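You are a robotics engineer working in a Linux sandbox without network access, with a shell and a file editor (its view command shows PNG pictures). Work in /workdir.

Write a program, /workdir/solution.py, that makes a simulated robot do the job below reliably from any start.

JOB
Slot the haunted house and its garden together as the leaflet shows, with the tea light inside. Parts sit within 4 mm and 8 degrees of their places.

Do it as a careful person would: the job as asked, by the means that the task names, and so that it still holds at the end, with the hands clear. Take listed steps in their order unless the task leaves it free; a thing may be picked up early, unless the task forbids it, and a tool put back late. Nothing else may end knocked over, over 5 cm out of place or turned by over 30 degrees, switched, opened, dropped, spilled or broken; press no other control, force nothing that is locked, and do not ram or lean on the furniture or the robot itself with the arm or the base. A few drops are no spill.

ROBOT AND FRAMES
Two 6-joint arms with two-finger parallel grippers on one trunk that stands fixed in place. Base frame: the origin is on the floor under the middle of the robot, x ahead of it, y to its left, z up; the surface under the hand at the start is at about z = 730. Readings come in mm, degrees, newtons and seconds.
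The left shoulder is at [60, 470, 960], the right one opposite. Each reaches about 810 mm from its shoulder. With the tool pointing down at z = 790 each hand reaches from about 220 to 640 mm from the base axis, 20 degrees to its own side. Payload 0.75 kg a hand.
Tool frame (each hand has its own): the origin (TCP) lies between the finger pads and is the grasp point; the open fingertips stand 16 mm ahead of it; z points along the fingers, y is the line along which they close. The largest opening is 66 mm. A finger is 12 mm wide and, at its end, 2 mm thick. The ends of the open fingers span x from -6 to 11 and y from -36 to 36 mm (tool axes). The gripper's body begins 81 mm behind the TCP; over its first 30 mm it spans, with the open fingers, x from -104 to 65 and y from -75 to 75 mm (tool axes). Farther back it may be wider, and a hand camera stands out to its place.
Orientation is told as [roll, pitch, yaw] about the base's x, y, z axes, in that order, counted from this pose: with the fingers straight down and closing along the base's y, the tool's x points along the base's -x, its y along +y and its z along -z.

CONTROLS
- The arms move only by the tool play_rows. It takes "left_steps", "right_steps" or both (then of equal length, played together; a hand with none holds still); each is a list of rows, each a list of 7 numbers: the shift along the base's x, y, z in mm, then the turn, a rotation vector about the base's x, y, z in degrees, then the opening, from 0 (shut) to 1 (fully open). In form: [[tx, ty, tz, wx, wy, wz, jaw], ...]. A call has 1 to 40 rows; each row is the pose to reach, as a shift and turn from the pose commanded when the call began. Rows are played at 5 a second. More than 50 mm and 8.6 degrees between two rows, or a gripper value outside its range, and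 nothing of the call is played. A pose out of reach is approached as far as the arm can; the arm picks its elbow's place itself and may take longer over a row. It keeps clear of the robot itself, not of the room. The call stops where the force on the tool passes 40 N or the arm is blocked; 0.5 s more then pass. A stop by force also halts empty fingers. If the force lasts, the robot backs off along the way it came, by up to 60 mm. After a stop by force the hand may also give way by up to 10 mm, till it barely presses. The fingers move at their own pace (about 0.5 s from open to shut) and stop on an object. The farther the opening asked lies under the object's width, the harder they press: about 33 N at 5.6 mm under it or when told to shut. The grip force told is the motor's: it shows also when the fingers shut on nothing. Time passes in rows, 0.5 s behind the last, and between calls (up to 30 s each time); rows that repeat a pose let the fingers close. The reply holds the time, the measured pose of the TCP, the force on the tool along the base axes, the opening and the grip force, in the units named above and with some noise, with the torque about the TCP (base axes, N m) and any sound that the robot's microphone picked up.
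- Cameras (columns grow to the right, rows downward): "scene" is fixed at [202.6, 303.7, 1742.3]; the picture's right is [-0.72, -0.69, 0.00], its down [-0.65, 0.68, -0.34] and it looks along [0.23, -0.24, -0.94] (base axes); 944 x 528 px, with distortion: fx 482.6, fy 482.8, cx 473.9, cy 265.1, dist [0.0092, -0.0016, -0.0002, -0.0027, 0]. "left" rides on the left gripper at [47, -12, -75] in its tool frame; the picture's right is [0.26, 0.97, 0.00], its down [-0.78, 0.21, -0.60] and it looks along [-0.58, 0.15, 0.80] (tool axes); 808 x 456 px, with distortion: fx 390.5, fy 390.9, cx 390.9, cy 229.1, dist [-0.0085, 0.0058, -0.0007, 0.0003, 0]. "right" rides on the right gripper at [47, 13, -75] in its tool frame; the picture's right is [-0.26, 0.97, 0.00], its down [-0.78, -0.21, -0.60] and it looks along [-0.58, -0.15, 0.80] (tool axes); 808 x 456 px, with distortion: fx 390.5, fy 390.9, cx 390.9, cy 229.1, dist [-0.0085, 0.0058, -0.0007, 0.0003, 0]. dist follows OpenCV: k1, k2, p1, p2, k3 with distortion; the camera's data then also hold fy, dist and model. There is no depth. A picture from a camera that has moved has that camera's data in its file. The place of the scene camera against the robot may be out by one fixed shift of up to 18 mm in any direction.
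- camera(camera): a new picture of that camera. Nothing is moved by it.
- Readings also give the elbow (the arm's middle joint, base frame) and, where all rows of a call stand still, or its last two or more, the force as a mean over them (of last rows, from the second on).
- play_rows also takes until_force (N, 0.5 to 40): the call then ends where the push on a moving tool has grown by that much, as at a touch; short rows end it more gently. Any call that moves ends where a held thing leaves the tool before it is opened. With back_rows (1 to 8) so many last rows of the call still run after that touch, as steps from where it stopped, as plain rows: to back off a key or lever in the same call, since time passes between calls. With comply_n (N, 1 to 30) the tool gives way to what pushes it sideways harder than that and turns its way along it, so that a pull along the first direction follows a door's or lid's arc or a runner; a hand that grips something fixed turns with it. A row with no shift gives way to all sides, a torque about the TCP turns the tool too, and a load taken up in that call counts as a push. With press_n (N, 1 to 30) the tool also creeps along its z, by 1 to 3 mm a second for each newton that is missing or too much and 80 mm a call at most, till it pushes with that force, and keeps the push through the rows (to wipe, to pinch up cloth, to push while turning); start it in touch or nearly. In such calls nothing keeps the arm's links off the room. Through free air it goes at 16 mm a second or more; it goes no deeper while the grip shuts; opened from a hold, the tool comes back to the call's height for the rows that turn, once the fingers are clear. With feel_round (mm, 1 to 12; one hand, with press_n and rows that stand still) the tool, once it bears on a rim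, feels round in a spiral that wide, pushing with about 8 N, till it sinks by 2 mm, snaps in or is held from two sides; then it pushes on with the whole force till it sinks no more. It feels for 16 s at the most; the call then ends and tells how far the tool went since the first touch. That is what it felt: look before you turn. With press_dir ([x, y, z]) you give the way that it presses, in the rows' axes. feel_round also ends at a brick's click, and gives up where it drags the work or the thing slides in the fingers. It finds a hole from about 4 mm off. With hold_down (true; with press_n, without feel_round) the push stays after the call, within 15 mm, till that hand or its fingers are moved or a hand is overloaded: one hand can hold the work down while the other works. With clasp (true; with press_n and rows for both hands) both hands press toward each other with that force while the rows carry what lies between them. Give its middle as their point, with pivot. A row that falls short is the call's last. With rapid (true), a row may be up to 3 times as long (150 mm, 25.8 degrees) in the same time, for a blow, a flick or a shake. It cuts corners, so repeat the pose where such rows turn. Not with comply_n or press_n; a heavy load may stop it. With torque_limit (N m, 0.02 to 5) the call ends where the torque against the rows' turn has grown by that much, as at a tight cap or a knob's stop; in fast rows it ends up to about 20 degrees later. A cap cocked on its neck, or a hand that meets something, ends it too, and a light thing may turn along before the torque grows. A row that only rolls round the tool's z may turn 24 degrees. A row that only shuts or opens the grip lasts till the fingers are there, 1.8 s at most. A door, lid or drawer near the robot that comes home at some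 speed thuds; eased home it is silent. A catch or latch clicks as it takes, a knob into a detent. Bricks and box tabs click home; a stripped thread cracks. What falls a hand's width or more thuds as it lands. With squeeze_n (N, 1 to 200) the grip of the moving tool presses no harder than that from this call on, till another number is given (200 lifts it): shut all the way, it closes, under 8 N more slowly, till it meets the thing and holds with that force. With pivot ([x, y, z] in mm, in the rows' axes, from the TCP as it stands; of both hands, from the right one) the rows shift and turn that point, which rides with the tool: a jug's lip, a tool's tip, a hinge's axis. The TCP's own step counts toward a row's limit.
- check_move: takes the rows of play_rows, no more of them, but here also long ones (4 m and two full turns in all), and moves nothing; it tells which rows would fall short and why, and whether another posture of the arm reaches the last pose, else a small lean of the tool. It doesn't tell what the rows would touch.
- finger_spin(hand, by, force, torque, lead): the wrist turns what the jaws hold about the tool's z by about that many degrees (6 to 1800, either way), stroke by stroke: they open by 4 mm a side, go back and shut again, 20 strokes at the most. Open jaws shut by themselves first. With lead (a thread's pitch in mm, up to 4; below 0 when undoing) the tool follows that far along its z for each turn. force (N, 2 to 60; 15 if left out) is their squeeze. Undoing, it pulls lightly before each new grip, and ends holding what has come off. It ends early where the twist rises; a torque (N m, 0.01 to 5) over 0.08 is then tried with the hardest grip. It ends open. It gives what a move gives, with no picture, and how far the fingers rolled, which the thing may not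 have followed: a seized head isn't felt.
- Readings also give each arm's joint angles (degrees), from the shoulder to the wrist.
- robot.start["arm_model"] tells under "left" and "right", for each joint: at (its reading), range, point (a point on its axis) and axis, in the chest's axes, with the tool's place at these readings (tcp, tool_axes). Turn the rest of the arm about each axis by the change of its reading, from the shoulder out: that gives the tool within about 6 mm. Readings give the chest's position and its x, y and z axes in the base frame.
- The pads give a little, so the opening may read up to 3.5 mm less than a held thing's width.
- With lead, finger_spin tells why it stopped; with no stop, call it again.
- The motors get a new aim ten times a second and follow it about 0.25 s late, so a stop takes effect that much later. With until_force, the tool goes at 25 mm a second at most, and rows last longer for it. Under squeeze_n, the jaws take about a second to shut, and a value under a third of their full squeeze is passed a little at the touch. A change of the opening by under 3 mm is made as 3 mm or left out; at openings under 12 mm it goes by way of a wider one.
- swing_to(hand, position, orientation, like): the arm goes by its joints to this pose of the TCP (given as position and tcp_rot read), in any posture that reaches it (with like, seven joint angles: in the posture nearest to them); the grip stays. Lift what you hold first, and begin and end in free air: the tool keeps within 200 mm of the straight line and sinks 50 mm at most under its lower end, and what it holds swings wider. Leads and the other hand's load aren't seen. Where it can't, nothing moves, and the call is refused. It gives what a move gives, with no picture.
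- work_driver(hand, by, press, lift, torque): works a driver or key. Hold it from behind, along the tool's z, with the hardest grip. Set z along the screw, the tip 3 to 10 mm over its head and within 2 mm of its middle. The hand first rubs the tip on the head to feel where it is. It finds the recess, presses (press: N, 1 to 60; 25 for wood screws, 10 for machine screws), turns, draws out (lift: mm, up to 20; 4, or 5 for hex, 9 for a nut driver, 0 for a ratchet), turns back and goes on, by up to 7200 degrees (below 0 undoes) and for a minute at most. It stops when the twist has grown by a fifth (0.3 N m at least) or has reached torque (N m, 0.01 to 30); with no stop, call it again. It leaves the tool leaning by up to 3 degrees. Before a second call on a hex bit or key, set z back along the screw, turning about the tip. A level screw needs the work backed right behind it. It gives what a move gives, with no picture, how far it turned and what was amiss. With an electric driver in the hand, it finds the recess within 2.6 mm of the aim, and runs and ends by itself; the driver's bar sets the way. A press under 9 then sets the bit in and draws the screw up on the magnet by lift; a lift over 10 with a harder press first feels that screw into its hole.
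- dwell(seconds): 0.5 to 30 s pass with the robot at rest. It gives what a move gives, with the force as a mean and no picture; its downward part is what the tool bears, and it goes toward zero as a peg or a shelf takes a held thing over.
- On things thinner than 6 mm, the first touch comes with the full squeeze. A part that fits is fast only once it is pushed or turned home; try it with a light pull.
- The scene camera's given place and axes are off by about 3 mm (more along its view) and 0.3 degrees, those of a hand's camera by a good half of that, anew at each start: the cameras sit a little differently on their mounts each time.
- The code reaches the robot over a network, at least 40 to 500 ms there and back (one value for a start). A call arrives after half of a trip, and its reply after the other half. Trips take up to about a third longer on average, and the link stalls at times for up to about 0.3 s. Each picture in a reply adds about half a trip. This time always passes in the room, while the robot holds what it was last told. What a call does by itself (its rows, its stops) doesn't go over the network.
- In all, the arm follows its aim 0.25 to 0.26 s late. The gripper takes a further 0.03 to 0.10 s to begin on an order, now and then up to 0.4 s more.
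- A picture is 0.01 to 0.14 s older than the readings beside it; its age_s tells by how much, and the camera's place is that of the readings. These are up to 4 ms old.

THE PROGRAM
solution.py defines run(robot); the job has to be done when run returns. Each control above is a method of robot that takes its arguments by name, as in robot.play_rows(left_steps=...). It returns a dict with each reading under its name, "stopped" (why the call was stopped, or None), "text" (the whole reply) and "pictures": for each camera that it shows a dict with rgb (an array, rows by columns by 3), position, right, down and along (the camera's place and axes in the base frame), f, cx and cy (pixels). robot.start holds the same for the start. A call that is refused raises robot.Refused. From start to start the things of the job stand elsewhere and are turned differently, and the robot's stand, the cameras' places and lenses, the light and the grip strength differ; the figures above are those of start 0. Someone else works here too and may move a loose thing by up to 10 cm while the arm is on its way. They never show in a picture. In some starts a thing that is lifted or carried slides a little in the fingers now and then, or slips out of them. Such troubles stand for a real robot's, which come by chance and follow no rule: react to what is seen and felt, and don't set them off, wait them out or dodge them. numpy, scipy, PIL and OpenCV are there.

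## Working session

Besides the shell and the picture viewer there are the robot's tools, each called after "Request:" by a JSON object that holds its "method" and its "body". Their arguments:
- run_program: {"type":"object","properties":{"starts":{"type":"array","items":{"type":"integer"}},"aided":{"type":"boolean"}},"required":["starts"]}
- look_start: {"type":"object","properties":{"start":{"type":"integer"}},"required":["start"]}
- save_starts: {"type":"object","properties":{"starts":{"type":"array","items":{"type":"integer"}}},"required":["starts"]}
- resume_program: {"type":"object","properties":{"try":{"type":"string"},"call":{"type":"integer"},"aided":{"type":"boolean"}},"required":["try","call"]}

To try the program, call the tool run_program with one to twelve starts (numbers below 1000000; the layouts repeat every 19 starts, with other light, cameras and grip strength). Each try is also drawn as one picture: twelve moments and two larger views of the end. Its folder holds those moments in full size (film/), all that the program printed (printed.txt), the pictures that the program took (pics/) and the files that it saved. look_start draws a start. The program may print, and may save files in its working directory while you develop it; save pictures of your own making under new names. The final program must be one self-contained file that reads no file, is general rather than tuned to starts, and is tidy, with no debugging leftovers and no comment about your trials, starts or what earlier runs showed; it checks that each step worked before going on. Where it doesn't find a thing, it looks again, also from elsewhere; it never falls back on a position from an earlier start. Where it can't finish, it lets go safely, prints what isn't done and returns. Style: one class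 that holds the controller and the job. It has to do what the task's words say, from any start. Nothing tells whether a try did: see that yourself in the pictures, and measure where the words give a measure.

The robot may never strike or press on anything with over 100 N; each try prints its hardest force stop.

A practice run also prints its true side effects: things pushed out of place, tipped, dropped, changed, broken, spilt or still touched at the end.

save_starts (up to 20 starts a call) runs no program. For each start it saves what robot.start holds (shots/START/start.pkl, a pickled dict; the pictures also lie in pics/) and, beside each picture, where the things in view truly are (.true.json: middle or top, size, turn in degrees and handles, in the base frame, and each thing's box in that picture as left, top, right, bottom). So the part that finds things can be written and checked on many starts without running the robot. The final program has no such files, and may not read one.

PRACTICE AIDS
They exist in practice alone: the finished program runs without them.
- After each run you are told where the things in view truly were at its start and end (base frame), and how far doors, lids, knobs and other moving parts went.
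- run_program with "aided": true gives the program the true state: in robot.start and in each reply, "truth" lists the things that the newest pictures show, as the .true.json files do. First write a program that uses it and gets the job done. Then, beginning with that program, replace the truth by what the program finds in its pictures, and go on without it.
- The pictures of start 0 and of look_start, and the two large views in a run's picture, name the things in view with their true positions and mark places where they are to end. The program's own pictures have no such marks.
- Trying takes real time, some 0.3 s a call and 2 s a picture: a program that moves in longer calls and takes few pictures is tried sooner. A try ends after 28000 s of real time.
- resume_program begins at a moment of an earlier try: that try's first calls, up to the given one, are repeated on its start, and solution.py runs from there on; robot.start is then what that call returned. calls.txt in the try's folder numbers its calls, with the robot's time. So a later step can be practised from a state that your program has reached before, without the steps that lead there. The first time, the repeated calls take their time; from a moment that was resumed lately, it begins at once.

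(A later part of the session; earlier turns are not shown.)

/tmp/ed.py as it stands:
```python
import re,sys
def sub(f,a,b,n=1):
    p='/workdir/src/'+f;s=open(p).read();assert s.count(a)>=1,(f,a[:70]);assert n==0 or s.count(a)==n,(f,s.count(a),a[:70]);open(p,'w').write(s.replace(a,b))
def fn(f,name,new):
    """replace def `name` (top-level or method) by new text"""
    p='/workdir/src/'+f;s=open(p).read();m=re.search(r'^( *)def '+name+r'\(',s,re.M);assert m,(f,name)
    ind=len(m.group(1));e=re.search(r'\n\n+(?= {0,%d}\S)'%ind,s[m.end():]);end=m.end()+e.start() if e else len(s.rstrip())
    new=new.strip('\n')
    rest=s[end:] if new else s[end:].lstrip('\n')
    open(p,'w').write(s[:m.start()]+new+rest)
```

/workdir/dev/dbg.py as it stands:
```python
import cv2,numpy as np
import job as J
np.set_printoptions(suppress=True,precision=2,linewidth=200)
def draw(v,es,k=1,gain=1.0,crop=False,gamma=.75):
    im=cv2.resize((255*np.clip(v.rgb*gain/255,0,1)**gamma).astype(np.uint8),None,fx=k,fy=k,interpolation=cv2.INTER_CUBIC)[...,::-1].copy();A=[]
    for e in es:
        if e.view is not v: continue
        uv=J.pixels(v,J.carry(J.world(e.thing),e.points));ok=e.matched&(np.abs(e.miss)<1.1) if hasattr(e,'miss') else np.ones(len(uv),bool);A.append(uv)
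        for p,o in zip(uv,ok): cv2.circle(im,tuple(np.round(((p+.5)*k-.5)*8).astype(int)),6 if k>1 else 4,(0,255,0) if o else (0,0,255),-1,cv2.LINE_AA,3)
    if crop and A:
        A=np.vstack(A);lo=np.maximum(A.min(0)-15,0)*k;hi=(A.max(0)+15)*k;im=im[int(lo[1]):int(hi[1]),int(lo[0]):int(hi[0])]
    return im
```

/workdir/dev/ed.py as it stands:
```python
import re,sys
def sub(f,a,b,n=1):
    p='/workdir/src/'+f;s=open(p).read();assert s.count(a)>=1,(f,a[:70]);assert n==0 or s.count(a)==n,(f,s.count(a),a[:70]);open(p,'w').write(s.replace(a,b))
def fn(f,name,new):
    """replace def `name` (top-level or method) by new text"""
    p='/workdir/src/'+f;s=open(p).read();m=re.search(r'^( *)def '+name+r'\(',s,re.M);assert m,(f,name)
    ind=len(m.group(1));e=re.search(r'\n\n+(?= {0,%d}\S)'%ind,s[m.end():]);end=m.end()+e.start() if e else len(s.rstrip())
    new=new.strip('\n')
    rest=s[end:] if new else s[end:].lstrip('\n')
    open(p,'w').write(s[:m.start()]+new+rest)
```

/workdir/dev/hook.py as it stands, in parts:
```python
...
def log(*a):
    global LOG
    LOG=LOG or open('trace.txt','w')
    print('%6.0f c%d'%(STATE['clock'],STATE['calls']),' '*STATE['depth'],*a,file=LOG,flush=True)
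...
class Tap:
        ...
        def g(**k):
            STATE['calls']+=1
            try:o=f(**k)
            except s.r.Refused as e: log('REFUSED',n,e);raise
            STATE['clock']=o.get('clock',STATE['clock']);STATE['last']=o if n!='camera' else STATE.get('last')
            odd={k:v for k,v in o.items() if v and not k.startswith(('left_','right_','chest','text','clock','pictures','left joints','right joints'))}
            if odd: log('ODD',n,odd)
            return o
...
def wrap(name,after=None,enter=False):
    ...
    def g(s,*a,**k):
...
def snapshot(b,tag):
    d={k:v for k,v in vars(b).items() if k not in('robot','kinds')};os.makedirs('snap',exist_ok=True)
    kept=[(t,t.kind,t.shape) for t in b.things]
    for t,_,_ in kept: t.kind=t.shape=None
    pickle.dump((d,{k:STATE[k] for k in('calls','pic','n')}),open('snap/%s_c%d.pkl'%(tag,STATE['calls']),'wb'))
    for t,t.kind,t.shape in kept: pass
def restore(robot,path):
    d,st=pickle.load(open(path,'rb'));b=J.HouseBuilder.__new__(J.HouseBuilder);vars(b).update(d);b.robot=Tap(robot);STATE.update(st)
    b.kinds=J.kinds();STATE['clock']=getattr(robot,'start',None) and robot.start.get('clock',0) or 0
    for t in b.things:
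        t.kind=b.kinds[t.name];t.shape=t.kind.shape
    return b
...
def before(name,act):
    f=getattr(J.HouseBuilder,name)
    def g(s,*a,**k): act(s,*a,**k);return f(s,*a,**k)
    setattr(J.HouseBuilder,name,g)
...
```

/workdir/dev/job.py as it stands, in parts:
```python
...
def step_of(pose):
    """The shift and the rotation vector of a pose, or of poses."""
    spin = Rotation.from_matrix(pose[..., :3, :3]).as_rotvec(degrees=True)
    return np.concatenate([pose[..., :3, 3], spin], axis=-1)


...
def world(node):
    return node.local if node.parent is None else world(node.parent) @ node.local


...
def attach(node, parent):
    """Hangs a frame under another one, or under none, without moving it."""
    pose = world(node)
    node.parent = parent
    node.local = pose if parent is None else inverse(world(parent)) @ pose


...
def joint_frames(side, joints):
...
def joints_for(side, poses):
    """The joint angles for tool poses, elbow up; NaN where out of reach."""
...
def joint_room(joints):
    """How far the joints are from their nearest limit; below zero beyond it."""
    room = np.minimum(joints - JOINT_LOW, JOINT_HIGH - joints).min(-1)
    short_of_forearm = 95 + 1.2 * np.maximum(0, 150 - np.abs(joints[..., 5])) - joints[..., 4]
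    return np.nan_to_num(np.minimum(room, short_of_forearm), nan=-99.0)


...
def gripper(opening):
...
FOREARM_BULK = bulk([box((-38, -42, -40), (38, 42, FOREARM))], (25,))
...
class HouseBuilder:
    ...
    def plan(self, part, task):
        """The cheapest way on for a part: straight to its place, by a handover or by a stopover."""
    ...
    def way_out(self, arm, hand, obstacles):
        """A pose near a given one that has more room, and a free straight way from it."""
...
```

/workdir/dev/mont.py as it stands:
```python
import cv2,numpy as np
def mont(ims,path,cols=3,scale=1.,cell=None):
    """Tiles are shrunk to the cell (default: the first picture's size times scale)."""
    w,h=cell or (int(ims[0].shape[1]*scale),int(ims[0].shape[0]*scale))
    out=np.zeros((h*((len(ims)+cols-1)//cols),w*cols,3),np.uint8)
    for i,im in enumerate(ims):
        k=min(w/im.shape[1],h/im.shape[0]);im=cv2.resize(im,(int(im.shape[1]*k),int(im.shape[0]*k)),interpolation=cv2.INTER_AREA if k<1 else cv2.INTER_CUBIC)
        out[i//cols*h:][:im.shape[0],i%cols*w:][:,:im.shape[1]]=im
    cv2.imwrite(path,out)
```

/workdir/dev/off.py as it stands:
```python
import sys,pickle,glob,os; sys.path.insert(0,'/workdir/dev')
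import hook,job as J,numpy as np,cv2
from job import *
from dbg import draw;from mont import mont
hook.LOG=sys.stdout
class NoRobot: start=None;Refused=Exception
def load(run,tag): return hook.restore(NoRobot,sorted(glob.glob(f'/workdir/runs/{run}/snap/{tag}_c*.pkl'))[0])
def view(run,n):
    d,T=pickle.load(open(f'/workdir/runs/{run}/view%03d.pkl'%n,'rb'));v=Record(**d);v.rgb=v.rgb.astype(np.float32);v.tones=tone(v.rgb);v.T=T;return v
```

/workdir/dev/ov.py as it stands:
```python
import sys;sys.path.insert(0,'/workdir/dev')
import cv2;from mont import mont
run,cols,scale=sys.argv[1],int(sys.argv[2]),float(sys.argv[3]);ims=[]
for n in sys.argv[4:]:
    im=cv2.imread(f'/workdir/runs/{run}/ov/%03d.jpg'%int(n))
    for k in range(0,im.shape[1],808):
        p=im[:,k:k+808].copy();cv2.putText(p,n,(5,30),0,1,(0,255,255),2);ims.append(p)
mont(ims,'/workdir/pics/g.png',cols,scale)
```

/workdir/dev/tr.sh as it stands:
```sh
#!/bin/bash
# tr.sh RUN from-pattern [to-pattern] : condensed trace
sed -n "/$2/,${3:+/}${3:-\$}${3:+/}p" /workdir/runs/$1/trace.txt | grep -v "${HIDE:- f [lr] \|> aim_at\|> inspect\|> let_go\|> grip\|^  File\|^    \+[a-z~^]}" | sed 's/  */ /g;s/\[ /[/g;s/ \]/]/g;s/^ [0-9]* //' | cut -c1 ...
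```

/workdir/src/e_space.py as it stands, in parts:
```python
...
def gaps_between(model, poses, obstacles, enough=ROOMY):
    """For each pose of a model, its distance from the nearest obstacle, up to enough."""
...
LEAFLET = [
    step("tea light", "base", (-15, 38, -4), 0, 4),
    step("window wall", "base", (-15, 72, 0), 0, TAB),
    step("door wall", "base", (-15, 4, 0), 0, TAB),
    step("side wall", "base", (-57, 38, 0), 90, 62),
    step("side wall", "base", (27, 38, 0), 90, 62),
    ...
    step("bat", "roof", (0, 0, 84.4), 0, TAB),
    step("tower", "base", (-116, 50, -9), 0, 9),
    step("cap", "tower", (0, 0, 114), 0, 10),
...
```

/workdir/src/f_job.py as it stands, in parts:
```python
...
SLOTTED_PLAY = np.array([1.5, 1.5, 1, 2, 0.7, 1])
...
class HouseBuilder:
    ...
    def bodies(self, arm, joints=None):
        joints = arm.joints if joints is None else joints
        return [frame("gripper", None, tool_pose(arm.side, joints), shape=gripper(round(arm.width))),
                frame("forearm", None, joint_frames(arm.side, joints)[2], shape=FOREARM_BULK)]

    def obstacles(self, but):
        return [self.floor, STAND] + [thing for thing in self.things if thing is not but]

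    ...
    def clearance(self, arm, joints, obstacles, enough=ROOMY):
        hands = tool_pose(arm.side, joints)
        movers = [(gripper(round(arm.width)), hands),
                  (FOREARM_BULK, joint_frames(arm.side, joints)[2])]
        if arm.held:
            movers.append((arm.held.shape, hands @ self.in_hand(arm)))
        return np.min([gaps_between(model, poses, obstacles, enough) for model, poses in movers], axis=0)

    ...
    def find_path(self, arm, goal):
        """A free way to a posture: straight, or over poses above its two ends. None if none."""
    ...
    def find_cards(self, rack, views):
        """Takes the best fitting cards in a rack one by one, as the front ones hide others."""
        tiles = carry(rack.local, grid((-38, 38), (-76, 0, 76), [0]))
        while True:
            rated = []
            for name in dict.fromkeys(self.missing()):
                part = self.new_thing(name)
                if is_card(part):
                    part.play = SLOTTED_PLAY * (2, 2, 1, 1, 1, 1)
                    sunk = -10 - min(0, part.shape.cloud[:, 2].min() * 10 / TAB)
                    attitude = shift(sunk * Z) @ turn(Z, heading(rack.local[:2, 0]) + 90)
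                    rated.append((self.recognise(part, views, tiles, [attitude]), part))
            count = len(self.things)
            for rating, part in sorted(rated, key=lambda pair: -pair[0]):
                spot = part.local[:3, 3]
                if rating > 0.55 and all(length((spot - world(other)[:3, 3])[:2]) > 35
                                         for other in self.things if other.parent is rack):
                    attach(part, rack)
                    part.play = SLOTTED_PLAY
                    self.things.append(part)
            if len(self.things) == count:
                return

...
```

```bash
cd /workdir; HIDE="^  File\|^    \+[a-z~^]" dev/tr.sh 020_start3 "TASK 7" | head -90
```

```text
c267 TASK 7 tower cpu 5
c267 > set_part tower
c267 > keep_track tower
c267 > inspect tower
c267 > aim_at right tower
c269 f r 26 miss [2.4 0.9 0.5] [0.11 0.18 -0.38 0.18 -0. 0.11] q [-5 6 122 4 57 -106] F [0.8, -0.9, 2.1] w 66.1
c270 M61 ok [94] 243/0.78 | tower 243/0.78 [-0.1 2.4 -0. 0.4 -0.2 -0.1]
c270 OFF tower [-620.44 175.1 -15.7 0.43 -0.46 -38.84]
c270 PLAN tower right handover 9.1 tcp [7. 0. 47.] lean 50
c270 > take right tower
c270 > grip right tower
c273 f r 54 miss [1.5 -2.1 -0.2] [-0.27 0.35 -0.51 -0.26 0.26 -0.08] q [-38 18 145 74 53 21] F [-0.1, -1.1, 1.6] w 52.0
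c274 M62 ok [95] 76/0.52 | tower 76/0.52 [-1.2 3. 1.8 0.5 -0.6 -2.3]
c275 f r 11 miss [-3.1 1.1 -0.2] [-0.02 -0.2 0.46 -0.19 -0.18 0.33] q [-27 27 146 94 50 11] F [-1.8, 0.6, 2.4] w 52.0
c277 f r 22 miss [0.1 0. -0.7] [0.16 0.01 0.06 0.3 -0.29 -0.31] q [-27 19 147 88 49 19] F [0.7, 0.7, -3.9] w 35.1
c277 > hand_over right
c277 > park left
c278 f l 19 miss [-1.4 0.6 -1.3] [0.09 -0.14 0.39 -0.11 -0.05 0.19] q [26 -11 106 0 85 26] F [2.6, -1.0, 0.5] w 65.5
c279 f r 32 miss [-1.2 1.2 -0.9] [0.13 0.19 -0.14 0.17 0.15 0.04] q [55 8 96 11 43 66] F [0.0, 1.0, 1.3] w 35.1
c279 > find_in_hand right
c279 > aim_at left tower
c280 f l 14 miss [0.9 0.2 1.9] [-0.01 0.04 -0.46 -0.3 0.29 0.28] q [52 4 81 24 73 0] F [-2.6, 4.0, -1.3] w 65.5
c281 M63 ok [96] 153/0.76 | tower 153/0.76 [-1. 1.3 0.6 -0. -0.6 1.8]
c281 > grip left tower
c282 ! grip the left arm finds no free way
c282 ! hand_over the left arm finds no free way
c282 > recover tower
c282 > let_go left
c283 f l 2 miss [0. -0. 0.1] [-0.02 0.03 -0.06 0.04 0.07 -0.1] q [52 4 81 25 74 0] F [1.1, -1.7, 0.2] w 51.5
c285 f l 4 miss [-0.8 0.3 -0.5] [0.01 -0.19 0.38 0.16 -0.23 -0.23] q [52 4 80 25 74 0] F [-3.9, 3.0, -1.7] w 65.5
c286 f r 2 miss [0.5 -0.6 -0.1] [-0.06 0.05 -0.12 -0.15 0.25 0.15] q [55 8 96 10 43 66] F [0.5, 1.7, -0.6] w 34.9
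c287 > find_in_hand right
c287 > aim_at left tower
c288 f l 8 miss [0.4 -0.9 -0.2] [0.09 0.21 -0.32 -0.29 0.06 0.29] q [47 2 102 54 52 -16] F [4.2, -3.1, 1.7] w 65.5
c289 M64 ok [97] 256/0.84 | tower 256/0.84 [0.9 -1.6 -1. 0.5 -0.1 0.]
c289 > keep_track base
c289 > inspect base
c289 > aim_at left base
c290 f l 11 miss [2.2 -0.4 -0.1] [-0.08 0.15 -0.18 -0.05 -0.32 -0.05] q [39 16 100 25 51 18] F [-2.9, 1.2, 0.1] w 65.5
c291 M65 ok [98] 1332/0.91 | base 792/0.95 [-0. -0.4 -0.1 -0. 0. -0.]
c291 PLAN tower right handover 8.0 
c291 > hand_over right
c292 f r 14 miss [-0.1 0.7 -0.] [0.13 0.13 -0.31 -0.38 0.15 0.49] q [30 9 95 52 57 76] F [-2.4, -1.2, -1.4] w 34.9
c292 > find_in_hand right
c292 > aim_at left tower
c293 f l 12 miss [-1.3 0.7 -2.2] [0.09 -0.01 0.2 -0.18 0.3 -0.06] q [55 17 69 19 54 6] F [-2.0, 3.9, -1.1] w 65.5
c294 M66 ok [99] 203/0.81 | tower 203/0.81 [-1. 0.2 -0.4 0.1 -0.3 -0.4]
c294 > grip left tower
c296 f l 16 miss [0.6 0.3 -1.1] [-0.16 0.06 0.02 0.42 0.08 -0.03] q [62 22 59 -3 48 -19] F [-0.6, -0.5, 1.4] w 51.5
c297 M67 ok [100] 149/0.97 | tower 149/0.97 [-0.2 0. 0.4 -0.1 0.1 -0.1]
c298 f l 11 miss [-0.3 0.3 0.5] [-0.02 0.03 -0.24 0.17 0.38 -0.35] q [61 32 49 -3 49 -20] F [-3.9, 6.3, -2.9] w 51.5
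c299 > let_go right
c300 f r 2 miss [0.2 -0.1 -0.] [-0.03 0.02 -0.03 -0. 0.03 -0.01] q [30 9 95 52 57 76] F [-0.5, 1.1, -1.0] w 34.9
c302 f r 20 miss [0.5 0.7 -1.] [0.09 0.17 -0.06 -0.06 -0.13 -0.2] q [25 4 95 50 65 76] F [0.2, 0.5, -2.3] w 52.0
c302 PLAN tower left straight 0.8 
c302 > seat left tower
c303 f l 27 miss [-0.4 -0.3 -0.1] [0.02 -0.02 0.08 0.12 -0.01 -0.12] q [18 32 92 56 53 -104] F [0.9, 0.4, 1.3] w 34.9
c303 > aim_at right tower
c305 f r 15 miss [0.1 -0.9 1.] [-0.05 -0.25 0.32 0.27 -0.15 -0.33] q [57 39 73 29 22 52] F [-2.0, -3.8, 1.0] w 66.1
c307 M68 ok [101, 102] 1314/0.88 | tower 91/0.79 213/0.84 [0.7 0.3 -0.4 -0.1 0. 0.7] | base 105/0.98 398/0.95 [0.6 1.2 -0.5 0.2 0.1 0.1]
c307 grip left [-0.23 0.41 0.75 -0.42 0.01 -0.5]
c307 OFF tower [0.21 -1.67 20.36 -0.36 -0.16 0.47]
c307 > nest left
c308 f l 33 miss [-0.6 1. -0.5] [-0.01 -0.26 0.53 0.14 -0.47 -0.1] q [18 34 93 58 51 -107] F [-4.6, 1.1, 0.3] w 34.9
c308 at [-1.3 -0.4 2.5 0.1 0.1 0.3] aim [0. 0. 3. 0. 0. 0.]
c308 > work_down left
c309 f l 11 miss [-0.4 0.2 1.3] [-0.01 -0.29 0.29 0.16 -0.15 0.13] q [18 34 93 58 51 -107] F [-0.6, 0.6, 2.8] w 34.9
c309 at [-0.1 -0.4 -1.2 -0. -0.1 0.3] aim [0. 0. -2.5 0. 0. 0.]
c311 M69 ok [103, 104] 1339/0.89 | tower 89/0.77 185/0.85 [0.3 0. 0. 0. -0.2 -0.] | base 134/0.96 386/0.98 [-0.7 -0.3 -0. -0. -0.1 0.1]
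c311 grip left [-0.19 0.37 0.67 -0.42 -0.17 -0.43]
c311 OFF tower [0.36 0.5 -1.11 -0.01 -0.21 0.09]
c311 > let_go left
c312 f l 2 miss [-0.1 -0.6 0.] [0.09 -0.05 0.08 0.09 -0.18 0.16] q [18 34 93 58 51 -107] F [-0.1, -0.4, -1.2] w 34.9
c314 f l 14 miss [-0. 1.6 -1.2] [-0.06 -0.11 0.27 -0.3 -0.33 0.57] q [18 30 92 55 53 -101] F [0.3, 0.4, -2.7] w 51.8
c315 M70 ok [105] 983/0.90 | tower 219/0.86 [-1.4 1. 0.5 0.2 0.4 0.] | base 379/0.92 [-0.8 -0.2 0.6 -0. 0.1 -0.]
c315 OFF tower [-0.22 1.59 -1.57 0.22 0.06 0.15]
c315 TASK 8 cap cpu 26
c315 > set_part cap
c315 > keep_track cap
c315 > inspect cap
c315 > aim_at right cap
c316 f r 23 miss [-0.9 0.7 -0.5] [0.1 0.04 0.1 0.21 -0.07 0.39] q [24 7 129 3 45 17] F [0.7, -0.1, 2.0] w 66.1
c317 M71 ok [106] 115/0.77 | cap 115/0.77 [-1.1 1.8 0.2 0.7 1. -0.5]
c317 OFF cap [-186.46 -517.84 -107.1 0.14 1.12 28.88]
```

View /workdir/runs/020_start3/film.png

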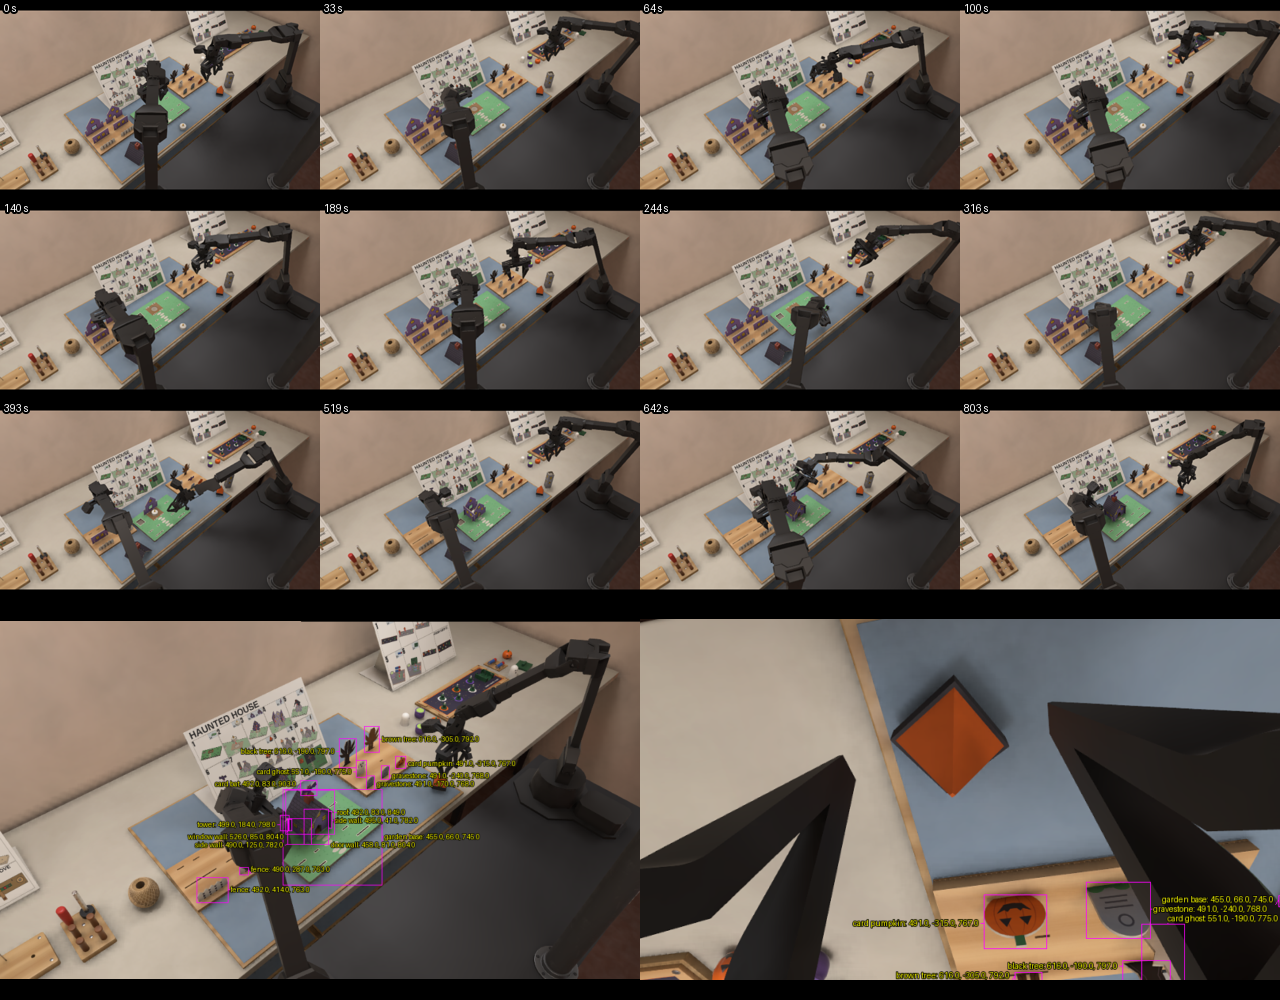

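```bash
cd /workdir/dev && cat > /tmp/e.py <<'E'
import sys; sys.path.insert(0,'/workdir/dev')
from ed import *
sub('f_job.py','''                    attach(part, rack)
                    part.play = SLOTTED_PLAY''','''                    part.home, part.play = part.local, SLOTTED_PLAY
                    attach(part, rack)''')
sub('e_space.py','(-116, 50, -9), 0, 9)','(-116, 50, -10), 0, 10)')
E
python3 /tmp/e.py; python3 build.py; sed -i "s/t.kind=b.kinds\[t.name\];t.shape=t.kind.shape/t.kind=b.kinds[t.name];t.shape=t.kind.shape;t.home=getattr(t,'home',J.world(t))/" hook.py
cat > /tmp/a.py <<'E'
import sys; sys.path.insert(0,'/workdir/dev')
from off import *
import time
np.set_printoptions(precision=1,suppress=True,linewidth=200)
b=load('020_start3','r07'); arm=b.arms[0];g=b.arms[1];part=g.held
print(arm.joints,g.joints,step_of(world(part)))
p=b.plan(part,LEAFLET[7]); hold=p.take;hand=world(part)@hold
obs=b.obstacles(None)+b.bodies(g)
so=b.way_out(arm, hand, obs); print(step_of(so),step_of(hand))
for pose in (hand,so):
  j=joints_for('left',pose);print(j,joint_room(j))
  for o in obs:
    gg=[gaps_between(m,q[None],[o])[0] for m,q in ((gripper(round(arm.width)),pose),(FOREARM_BULK,joint_frames('left',j)[2]))]
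    if min(gg)<40: print(' ',o.name,np.round(gg,1))
print(b.clearance(arm,arm.joints[None],obs))
P=b.find_path(arm,j);print(P is not None)
E
python3 /tmp/a.py
```

```text
[52.2  4.  81.  24.5 73.4 -0.1] [54.9  8.5 96.  10.5 42.5 65.9] [365.4 -33.8 980.5  23.3 -57.5 -28.3]
     0 c282  PLAN tower right handover 8.0 
[ 217.2  -24.7 1023.3   36.1   73.1   10.9] [ 267.5  -42.7 1031.5   36.1   73.1   10.9]
[  87.2   31.8   95.7 -110.9   78.    98.5] 32.756300168730846
  tower [ 7. 60.]
  gripper [14.8 60. ]
[  93.8   30.2  100.6 -106.9   84.   100. ] 26.154463093534503
  tower [17.6 60. ]
  gripper [35.5 60. ]
[57.1]
True
```

```bash
cd /workdir && cat >> dev/hook.py <<'E'
def after_fp(s,r,arm,goal):
    if r is None:
        obs=s.obstacles(arm.held)+s.bodies(arm.other);ends=np.array([arm.joints,goal])
        log('NOPATH',arm.side,arm.joints.round(),goal.round(),[(o.name,g.round(1)) for o in obs for g in [s.clearance(arm,ends,[o],25)] if g.min()<20])
        STATE['np']=STATE.get('np',0)+1;s.np_goal=(arm.side,goal);snapshot(s,'np%d'%STATE['np'])
wrap('find_path',after_fp)
before('travel',lambda s,arm,*goals:[log('UNREACH',arm.side,g.round(),J.joint_room(g).round()) for g in goals if not J.joint_room(g)>-4])
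E
```

```text
(no output)
```

Request:
{"method": "resume_program", "body": {"try": "019_start3", "call": 267}}

```text
start 3: the program ran to its end; ended at 1194 s after 231 calls; force stops 0; side effects: house spire is still touched; picture: runs/021_start3/film.png
truly, at the start (base frame, mm): garden base middle [485.0, 45.0, 745.0], turned -90.0 degrees; door wall middle [615.0, 280.0, 804.0], turned -90.0 degrees; window wall middle [615.0, 407.0, 804.0], turned -90.0 degrees; side wall middle [550.0, 280.0, 772.0], turned -90.0 degrees; side wall middle [550.0, 407.0, 772.0], turned -90.0 degrees; black tree middle [615.0, -190.0, 797.0], turned -90.0 degrees; brown tree middle [616.0, -305.0, 792.0], turned -90.0 degrees; card ghost middle [550.0, -190.0, 775.0], turned -90.0 degrees; card pumpkin middle [490.0, -315.0, 767.0], turned -90.0 degrees; gravestone middle [490.0, -170.0, 768.0], turned -90.0 degrees; gravestone middle [490.0, -240.0, 768.0], turned -90.0 degrees; fence middle [490.0, 280.0, 763.0], turned -90.0 degrees; fence middle [490.0, 407.0, 763.0], turned -90.0 degrees; card bat middle [550.0, -290.0, 763.0], turned -90.0 degrees; tea light middle [316.0, 29.0, 756.0], turned -157.0 degrees; roof middle [354.0, 316.0, 781.0], turned 103.0 degrees
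truly, at the end (base frame, mm): garden base middle [457.0, 65.0, 745.0], turned -87.0 degrees; door wall middle [460.0, 80.0, 804.0], turned -87.0 degrees; side wall middle [496.0, 40.0, 782.0], turned 3.0 degrees; side wall middle [492.0, 124.0, 782.0], turned 3.0 degrees; black tree middle [616.0, -190.0, 797.0], turned -90.0 degrees; brown tree middle [616.0, -305.0, 792.0], turned -90.0 degrees; card ghost middle [551.0, -190.0, 775.0], turned -90.0 degrees; card pumpkin middle [491.0, -315.0, 767.0], turned -90.0 degrees; gravestone middle [491.0, -170.0, 768.0], turned -90.0 degrees; gravestone middle [491.0, -240.0, 768.0], turned -90.0 degrees; fence middle [490.0, 287.0, 763.0], turned -91.0 degrees; fence middle [492.0, 414.0, 763.0], turned -91.0 degrees; card bat middle [494.0, 81.0, 903.0], turned -88.0 degrees; roof middle [494.0, 82.0, 849.0], turned -87.0 degrees; tower middle [503.0, 183.0, 799.0], turned -89.0 degrees; spire middle [506.0, 184.0, 883.0], turned 178.0 degrees
At the tower: the left arm finds no free way.
At the cap: the cap doesn't go home.
At the cap: the cap isn't seen over the tower.
At the cap: the cap doesn't go home.
At the cap: the cap doesn't go home.
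FAIL too many mishaps
8 set 1193.9 cpu 71
```

```bash
cd /workdir; grep "NOPATH\|UNREACH" runs/021_start3/trace.txt | cut -c1-250;  dev/tr.sh 021_start3 "TASK 8" | head -90
```

```text
   725 c282     UNREACH left [66. nan nan nan nan nan] -99.0
c317 TASK 8 cap cpu 22
c317 > set_part cap
c317 > keep_track cap
c319 M71 ok [106] 111/0.83 | cap 111/0.83 [-2.9 1.8 0.3 0.7 0.8 -0.8]
c319 OFF cap [-190.22 -516.68 -108.26 0.48 1.08 28.38]
c319 PLAN cap right stopover 11.5 tcp [1. 0. 18.] lean -10
c319 > take right cap
c323 M72 ok [107] 111/0.82 | cap 111/0.82 [1.1 1. 0.2 -1.1 -0.1 0.2]
c326 > seat right cap
c331 M73 ok [108, 109] 839/0.86 | cap 71/0.58 65/0.76 [-0.8 -2.4 1.7 -1.1 -0.4 -0.4] | base 148/0.95 286/0.99 [0.2 -0.7 -1. -0.2 -0. 0.2]
c331 grip right [0.56 -2.26 -1.86 1.12 -0.45 0.18]
c331 OFF cap [-0.25 -3.41 14.69 -1.39 -0.61 -0.31]
c332 at [-0.2 0.2 4.1 0. -0.1 0.] aim [0. 0. 4. 0. 0. 0.]
c332 > work_down right
c333 at [1.8 0.7 -0.5 0.1 -0.3 0.] aim [0. 0. -2.5 0. 0. 0.]
c335 M74 ok [110, 111] 744/0.81 | cap 74/0.57 44/0.53 [-0. -0.1 0.1 -0.2 -0.1 0.2] | base 130/0.92 238/0.99 [0. -0.1 -0.1 -0. 0.2 0.]
c335 grip right [0.6 -2.37 -1.92 1.26 -0.56 -0.07]
c335 OFF cap [1.21 0.52 -0.23 -0.24 -0.31 0.27]
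c339 M75 ok [112] 99/0.77 | cap 99/0.77 [-0.4 0.5 -0.6 0.7 0.2 -0.4]
c339 OFF cap [-113.68 -213.68 -93.74 0.51 0.35 34.87]
c339 > keep_track cap
c342 M76 ok [113] 143/0.88 | cap 143/0.88 [2.4 1.1 -2.6 -0.4 1.9 0.6]
c342 OFF cap [-112.35 -211.35 -96.33 -0.4 2.05 35.49]
c342 PLAN cap left straight 3.1 tcp [-1. 0. 18.] lean -20
c342 > take left cap
c343 > park right
c348 M77 ok [114] 118/0.86 | cap 118/0.86 [-1.6 0. 3.7 1. -1.6 -0.1]
c351 > seat left cap
c355 M78 ok [115, 116] 902/0.75 | cap 39/0.35 67/0.75 [-0.9 0.1 0.7 -0.3 -0.2 0.2] | tower 36/0.78 174/0.71 [0.7 0.4 -0.3 -0. -0.5 -0.1] | base 165/1.00 110/0.90 [-0.2 0.
c355 grip left [0.67 0.2 -0.99 0.23 -0.21 -0.29]
c355 OFF cap [-0.34 -0.77 22.42 -0.34 0.29 0.42]
c355 > nest left
c356 at [-0.3 0.6 4.7 0.2 0.1 0.] aim [0. 0. 4. 0. 0. 0.]
c356 > work_down left
c357 at [0.5 1. 1.2 0.2 -0.1 0.3] aim [0. 0. -2.5 0. 0. 0.]
c359 M79 ok [117, 118] 841/0.79 | cap 58/0.57 60/0.67 [-0.1 -1.4 0.5 -1.3 -0.6 -0.5] | tower 33/0.92 124/0.83 [0.2 0.3 0.4 0. -0. -0.1] | base 161/1.00 112/0.90 [-0. 0.1 
c359 grip left [0.71 -0.93 -1.51 1.69 -0.78 -0.24]
c359 OFF cap [-0.53 -0.57 1.4 -1.18 -0.68 -0.18]
c359 OFF cap [-0.53 -0.57 1.4 -1.18 -0.68 -0.18]
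c359 > work_down left
c360 at [1.2 0.2 2. 0.2 -0.4 -0.1] aim [0. 0. -2.5 0. 0. 0.]
c362 M80 ok [119, 120] 824/0.79 | cap 60/0.60 54/0.59 [-0.2 -0.4 0.1 -0.5 0.3 -0.6] | tower 29/0.88 126/0.85 [0.2 0.1 0.1 -0.3 0.1 0.1] | base 152/1.00 116/0.93 [0.3 -0.1
c362 grip left [0.78 -1.29 -1.63 2.3 -0.46 0.15]
c362 OFF cap [-0.19 -1.04 1.96 0. -0.14 -0.77]
c362 OFF cap [-0.19 -1.04 1.96 0. -0.14 -0.77]
c362 > work_down left
c363 at [0.6 0.9 2.4 0.4 -0.3 -0.] aim [0. 0. -2.5 0. 0. 0.]
c365 M81 ok [121, 122] 840/0.79 | cap 63/0.63 55/0.61 [-0.2 -0.2 0.3 -0. 0.1 -0.2] | tower 29/0.88 127/0.85 [-0.1 -0. 0.7 -1.1 -0.1 -0.] | base 153/1.00 120/0.95 [-0.1 0.
c365 grip left [0.89 -1.49 -2.02 2.39 -0.35 0.34]
c365 OFF cap [-0.04 -1.54 2.54 1.47 -0.09 -0.31]
c365 OFF cap [-0.04 -1.54 2.54 1.47 -0.09 -0.31]
c365 > work_down left
c366 at [0.8 0.8 2.8 0.4 -0.4 0.1] aim [0. 0. -2.5 0. 0. 0.]
c368 M82 ok [123, 124] 830/0.78 | cap 63/0.63 57/0.63 [0.1 0. -0.1 -0. 0. -0.] | tower 28/0.85 125/0.83 [0. -0.4 0.5 -1.4 0.1 -0.1] | base 158/1.00 123/0.96 [-0. -0.1 0.1
c368 grip left [0.85 -1.47 -1.92 2.45 -0.33 0.36]
c368 OFF cap [-0.16 -1.63 2.66 1.64 -0.49 0.02]
c368 OFF cap [-0.16 -1.63 2.66 1.64 -0.49 0.02]
c368 > work_down left
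c369 at [0.1 1.6 2.9 0.4 -0.4 0.1] aim [0. 0. -2.5 0. 0. 0.]
c371 M83 ok [125, 126] 837/0.78 | cap 60/0.60 54/0.61 [-0.1 -0.1 0.1 -0. 0.1 -0.1] | tower 30/0.91 125/0.82 [-0.1 -0.2 0.4 -1.6 -0.1 0.2] | base 156/1.00 124/0.96 [0.1 0.
c371 grip left [0.88 -1.53 -2. 2.51 -0.19 0.41]
c371 OFF cap [-0.15 -1.71 2.67 1.93 -0.13 -0.14]
c371 OFF cap [-0.15 -1.71 2.67 1.93 -0.13 -0.14]
c371 > work_down left
c372 at [0.6 0.2 2.7 0.2 -0.3 0.2] aim [0. 0. -2.5 0. 0. 0.]
c374 M84 ok [127, 128] 837/0.82 | cap 65/0.65 55/0.60 [0.2 0.1 -0.3 -0. 0.1 -0.] | tower 28/0.85 126/0.82 [0.3 0. 0.1 -1. 0.1 0.1] | base 155/1.00 124/0.95 [0.1 0.1 -0.3 
c374 grip left [0.8 -1.4 -1.66 2.57 -0.09 0.43]
c374 OFF cap [-0.14 -1.66 2.4 1.19 -0.28 -0.02]
c374 OFF cap [-0.14 -1.66 2.4 1.19 -0.28 -0.02]
c374 > work_down left
c375 at [0.3 1.6 3.1 0.6 -0.3 0.2] aim [0. 0. -2.5 0. 0. 0.]
c377 M85 ok [129, 130] 828/0.82 | cap 65/0.65 52/0.55 [-0.1 -0.1 0.2 0. 0. -0.] | tower 24/0.73 130/0.81 [-0.1 -0.1 0.8 -1.8 0.1 -0.1] | base 150/1.00 130/0.99 [-0.1 0.2 
c377 grip left [0.85 -1.48 -1.86 2.55 -0.06 0.45]
c377 OFF cap [-0.26 -1.93 2.69 2.32 -0.39 0.17]
c377 OFF cap [-0.26 -1.93 2.69 2.32 -0.39 0.17]
c377 > work_down left
c378 at [0. 0.5 2.5 0.1 -0.2 0.2] aim [0. 0. -2.5 0. 0. 0.]
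c380 M86 ok [131, 132] 819/0.81 | cap 66/0.66 51/0.55 [0.1 0.1 -0.2 -0. 0.1 -0.] | tower 27/0.84 129/0.79 [0. 0. 0. -1.3 0.1 -0.1] | base 150/1.00 133/1.00 [0.1 0.2 -0.3 
c380 grip left [0.8 -1.39 -1.62 2.59 0.07 0.46]
c380 OFF cap [-0.45 -1.77 2.4 1.3 -0.16 0.23]
c380 ! seat the cap doesn't go home
c380 > recover cap
c384 > find_in_hand left
c386 M87 ok [133] 79/0.88 | cap 79/0.88 [0.5 1. 2.3 0.1 -0.2 5.5]
c386 > keep_track tower
c388 M88 ok [134] 835/0.87 | tower 204/0.74 [-1.1 0.2 1.2 0. 0.2 -0.1] | base 317/0.99 [-0.5 0.1 0.9 -0. 0.3 0.]
c388 PLAN cap left straight 1.4 
c388 > seat left cap
c388 > park right
c394 M89 ok [135, 136] 682/0.75 | cap 49/0.44 42/0.55 [-1.4 0.8 -2.2 1.5 1.3 0.6] | tower 22/0.51 188/0.75 [-1.3 1.3 -0.5 0.9 0.4 -0.2] | base 12/1.00 184/0.99 [-0.5 0.6 
```

```bash
cd /workdir && python3 - <<'E'
import json,glob
seen=set()
for f in sorted(glob.glob('shots/*/pics/*.true.json')):
    T=json.load(open(f));T=T if isinstance(T,list) else T['things']
    for t in T:
        if t['name'] not in seen:
            seen.add(t['name']);print({k:v for k,v in t.items() if k not in('box',)})
E
python3 dev/ov.py 021_start3 2 1.0 79 88 75
```

```text
{'name': 'garden base', 'centre': [457.0, 50.0, 745.0], 'size': [300.0, 200.0, 12.0], 'yaw': 12.0, 'tilt': 0, 'foot_top_z': [739.0, 751.0]}
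{'name': 'door wall', 'centre': [615.0, 280.0, 804.0], 'size': [108.0, 3.0, 124.0], 'yaw': -90.0, 'tilt': 0, 'foot_top_z': [742.0, 866.0]}
{'name': 'window wall', 'centre': [615.0, 407.0, 804.0], 'size': [108.0, 3.0, 124.0], 'yaw': -90.0, 'tilt': 0, 'foot_top_z': [742.0, 866.0]}
{'name': 'side wall', 'centre': [550.0, 280.0, 772.0], 'size': [94.0, 3.0, 63.0], 'yaw': -90.0, 'tilt': 0, 'foot_top_z': [741.0, 804.0]}
{'name': 'black tree', 'centre': [615.0, -190.0, 797.0], 'size': [76.0, 3.0, 111.0], 'yaw': -90.0, 'tilt': 0, 'foot_top_z': [742.0, 853.0]}
{'name': 'brown tree', 'centre': [616.0, -305.0, 792.0], 'size': [76.0, 3.0, 102.0], 'yaw': -90.0, 'tilt': 1, 'foot_top_z': [741.0, 843.0]}
{'name': 'card ghost', 'centre': [550.0, -190.0, 775.0], 'size': [44.0, 3.0, 67.0], 'yaw': -90.0, 'tilt': 0, 'foot_top_z': [742.0, 809.0]}
{'name': 'card pumpkin', 'centre': [490.0, -315.0, 767.0], 'size': [46.0, 3.0, 50.0], 'yaw': -90.0, 'tilt': 0, 'foot_top_z': [742.0, 792.0]}
{'name': 'gravestone', 'centre': [490.0, -170.0, 768.0], 'size': [32.0, 3.0, 52.0], 'yaw': -90.0, 'tilt': 0, 'foot_top_z': [742.0, 794.0]}
{'name': 'fence', 'centre': [490.0, 280.0, 763.0], 'size': [86.0, 3.0, 42.0], 'yaw': -90.0, 'tilt': 0, 'foot_top_z': [742.0, 784.0]}
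{'name': 'card bat', 'centre': [550.0, -290.0, 763.0], 'size': [58.0, 3.0, 42.0], 'yaw': -90.0, 'tilt': 0, 'foot_top_z': [742.0, 784.0]}
{'name': 'tea light', 'centre': [367.0, -142.0, 756.0], 'size': [36.0, 36.0, 35.0], 'yaw': 148.0, 'tilt': 0, 'foot_top_z': [739.0, 774.0]}
{'name': 'roof', 'centre': [387.0, 355.0, 781.0], 'size': [108.0, 96.0, 84.0], 'yaw': 22.0, 'tilt': 0, 'foot_top_z': [739.0, 823.0]}
{'name': 'tower', 'centre': [346.0, -382.0, 796.0], 'size': [36.0, 36.0, 114.0], 'yaw': -46.0, 'tilt': 0, 'foot_top_z': [739.0, 853.0]}
```

View /workdir/pics/g.png

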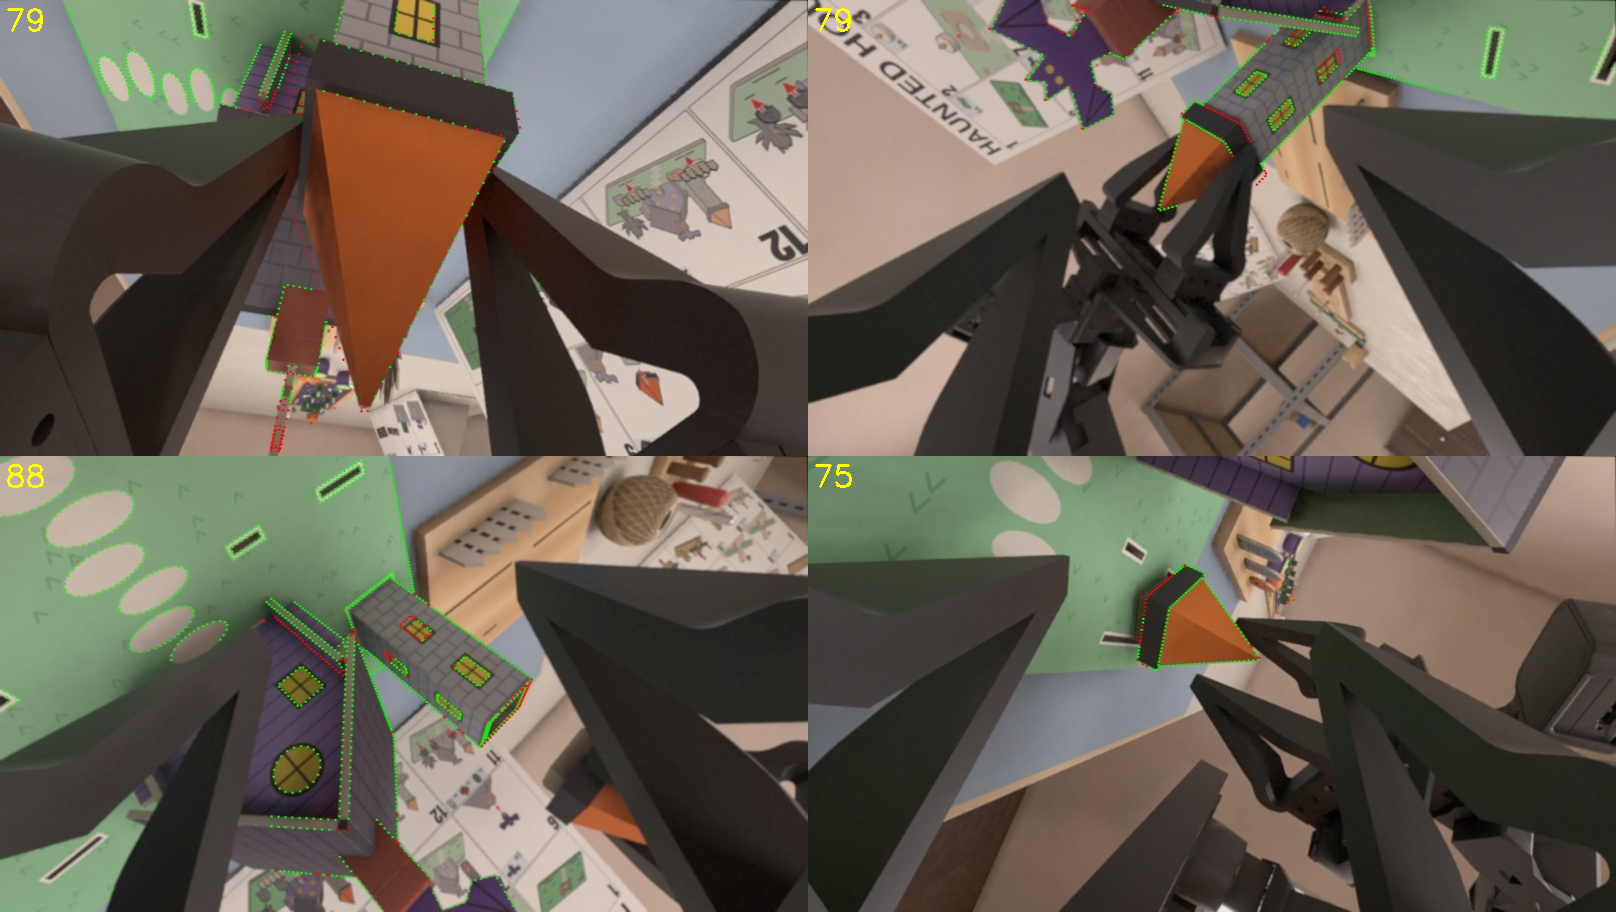

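```bash
cd /workdir && cat dev/solidfit.py | head -45; ls runs/021_start3/pics | head -8; ls runs/021_start3/pics | wc -l; cat dev/dbg.py
```

```text
import sys,pickle,time; sys.path.insert(0,'/workdir/dev')
import cardfit as CF,inspect
from job import *;from dbg import draw;from mont import mont
def view_of(Pic):
    h=Pic['h'];hand=frame('hand',None,CF.truecam(Pic));v=make_view(Pic['p'],hand,np.eye(4),.88 if h=='left' else 1.)
    M=inverse(picture_pose(Pic['p']))@read_pose(Pic['o'],h)
    v.screens=[hull_planes(carry(M,p)) for p in gripper_pieces(h,Pic['o'][h+'_grip_width'])[:2]];return v
def paramfit(fn,names,views,pose,par=None,doubt=(5,5,.05,.01,.01,10),search=12,others=(),rounds=3):
    par={**{k:v.default for k,v in inspect.signature(fn).parameters.items()},**(par or {})};t=frame('t',None,pose,shape=fn(**par))
    cam0=[v.parent.local for v in views]
    for it in range(rounds):
        for v,c in zip(views,cam0): v.parent.local=c
        free=[(t,doubt)]+[(v.parent,[.4]*3+[.1]*3) for v in views]
        r=fit(views,[t],[t,*others],free,search=search if it==0 else 0,reaches=(8,6,5,4) if it<rounds-1 else (4,3,2))
        nodes=[f for f,_ in free];D=[]
        for n in names:
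            s2=fn(**{**par,n:par[n]+.011});D.append((s2.points-t.shape.points)/.011 if s2.points.shape==t.shape.points.shape else 0*t.shape.points)
        A=[];b=[];w=[];tree=cKDTree(t.shape.points)
        for e in r.edges:
            S=edge_equations(e,nodes);i=tree.query(e.points)[1];A.append(np.c_[S,np.array([(S[:,:3]*d[i]).sum(1) for d in D]).T]);b.append(e.miss);w.append(e.matched*e.weight)
        A,b,w=np.vstack(A),np.concatenate(b),np.concatenate(w);pr=np.r_[np.concatenate([d for _,d in free]),[3]*len(names)]**-2.;x=np.zeros(A.shape[1])
        for sc in(4,2,1,.7,.5):
            ww=w/(1+((b-A@x)/sc)**2);H=A.T@(A*ww[:,None])+np.diag(pr);x=np.linalg.solve(H,A.T@(ww*b))
        for n,d in zip(names,x[-len(names):]): par[n]+=d
        t.local=t.local@moved(x[:6]);t.shape=fn(**par)
    for v,c in zip(views,cam0): v.parent.local=c
    r=fit(views,[t],[t,*others],free,reaches=(3,2));sd=np.sqrt(np.diag(inverse(H)))[-len(names):]
    print(fn.__name__,{n:f'{par[n]:.2f}({s:.2f})' for n,s in zip(names,sd)},step_of(t.local),agreement(r,t))
    return [draw(v,r.edges,2.5,crop=True) for v in views]
if __name__=='__main__':
    L=pickle.load(open('runs/009_start3/log.pkl','rb'))['pics'];V=[view_of(p) for p in L]
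    from util import tri
    def T(*obs):
        o=[]
        for i,(x,y) in obs:
            C=world(V[i]);o.append((dict(L[i]['p'],position=C[:3,3],right=C[:3,0],down=C[:3,1],along=C[:3,2]),(x-500*(i%4)+150,y-400*(i//4))))
        return tri(o)
    print('cap apex',T((7,(1658,604)),(10,(1234,1108)),(11,(1818,1003))),'tower',T((7,(1830,684)),(8,(260,1161))),T((7,(1830,684)),(11,(1678,1149))))
    for i,c in((7,(1668,598)),(7,(1690,564)),(7,(1633,579)),(7,(1649,635)),(7,(1705,620))): print(CF.onplane(dict(L[i]['p'],position=world(V[i])[:3,3],right=world(V[i])[:3,0],down=world(V[i])[:3,1],along=world(V[i])[:3,2]),(c[0]-1350,c[1]-400),758))
    for c in((1844,595),(1877,648),(1830,684),(1793,635)): print(CF.onplane(dict(L[i]['p'],position=world(V[i])[:3,3],right=world(V[i])[:3,0],down=world(V[i])[:3,1],along=world(V[i])[:3,2]),(c[0]-1350,c[1]-400),844))
    ims=paramfit(roof,['e','ez','rz','L','cu','cv','top','su','sv'],V[:5],shift((354,316,739))@turn(Z,103))
    ims+=paramfit(tea_light,['r','h'],V[5:7],shift((316,29,739)))
    mont(ims,'pics/g.png',4,.8)
311_left.json
311_left.png
314_right.json
314_right.png
319_right.json
319_right.png
326_left.json
326_left.png
198
import cv2,numpy as np
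import job as J
np.set_printoptions(suppress=True,precision=2,linewidth=200)
def draw(v,es,k=1,gain=1.0,crop=False,gamma=.75):
    im=cv2.resize((255*np.clip(v.rgb*gain/255,0,1)**gamma).astype(np.uint8),None,fx=k,fy=k,interpolation=cv2.INTER_CUBIC)[...,::-1].copy();A=[]
    for e in es:
        if e.view is not v: continue
        uv=J.pixels(v,J.carry(J.world(e.thing),e.points));ok=e.matched&(np.abs(e.miss)<1.1) if hasattr(e,'miss') else np.ones(len(uv),bool);A.append(uv)
        for p,o in zip(uv,ok): cv2.circle(im,tuple(np.round(((p+.5)*k-.5)*8).astype(int)),6 if k>1 else 4,(0,255,0) if o else (0,0,255),-1,cv2.LINE_AA,3)
    if crop and A:
        A=np.vstack(A);lo=np.maximum(A.min(0)-15,0)*k;hi=(A.max(0)+15)*k;im=im[int(lo[1]):int(hi[1]),int(lo[0]):int(hi[0])]
    return im
```

```bash
cd /workdir && grep "w 4[0-9]\.[0-9]$" runs/021_start3/trace.txt | head -3 | cut -c1-200; python3 - <<'E'
import sys;sys.path.insert(0,'dev')
import cv2,numpy as np
from mont import mont
import glob
F=sorted(glob.glob('runs/021_start3/pics/*.png'),key=lambda f:int(f.split('/')[-1].split('_')[0]));print([f.split('/')[-1] for f in F[:45]])
E
```

```text
   834 c326    f r 22 miss [-1.3 -0.6 -2.4] [ 0.07  0.32  0.18 -0.16 -0.28 -0.07] q [  19   17  127   14   40 -115] F [-0.2, 0.1, -2.4] w 40.9
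   840 c327    f r 25 miss [ 0.4 -1.2 -0.4] [-0.05  0.06 -0.05 -0.19  0.25 -0.22] q [52 45 73 -3 53 15] F [-3.3, -2.5, 1.9] w 40.9
   851 c332    f r 4 miss [-0.3 -0.   0.1] [ 0.02 -0.12  0.23  0.01 -0.23 -0.  ] q [52 47 73 -1 51 13] F [0.5, 0.1, 2.0] w 40.9
['311_left.png', '314_right.png', '319_right.png', '326_left.png', '334_left.png', '337_left.png', '342_left.png', '345_left.png', '355_left.png', '356_right.png', '359_left.png', '360_right.png', '364_right.png', '366_right.png', '371_right.png', '378_right.png', '379_left.png', '382_right.png', '383_left.png', '387_left.png', '390_right.png', '397_left.png', '403_left.png', '404_right.png', '407_left.png', '408_right.png', '411_left.png', '412_right.png', '414_left.png', '415_right.png', '417_left.png', '418_right.png', '420_left.png', '421_right.png', '423_left.png', '424_right.png', '426_left.png', '427_right.png', '429_left.png', '430_right.png', '436_right.png', '438_right.png', '444_left.png', '445_right.png', '447_left.png']
```

```bash
cd /workdir && python3 - <<'E'
import sys;sys.path.insert(0,'dev')
import cv2,numpy as np
from mont import mont
ims=[]
for n in '379_left 383_left 387_left 390_right 404_right 408_right 436_right 438_right'.split():
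    im=cv2.imread(f'runs/021_start3/pics/{n}.png');h=cv2.cvtColor(im,cv2.COLOR_BGR2HSV)
    m=((h[...,0]>5)&(h[...,0]<14)&(h[...,1]>190)&(h[...,2]>60)).astype(np.uint8)
    k,l,st,c=cv2.connectedComponentsWithStats(m);i=1+st[1:,4].argmax();x,y=c[i].astype(int)
    im=cv2.copyMakeBorder(im,100,100,100,100,0)[y:y+200,x:x+200]
    im=cv2.resize((255*(im/255)**.6).astype(np.uint8),None,fx=2,fy=2,interpolation=cv2.INTER_CUBIC);cv2.putText(im,n,(5,20),0,.6,(0,255,255),1);ims.append(im)
mont(ims,'pics/g.png',4,1)
E
```

```text
(no output)
```

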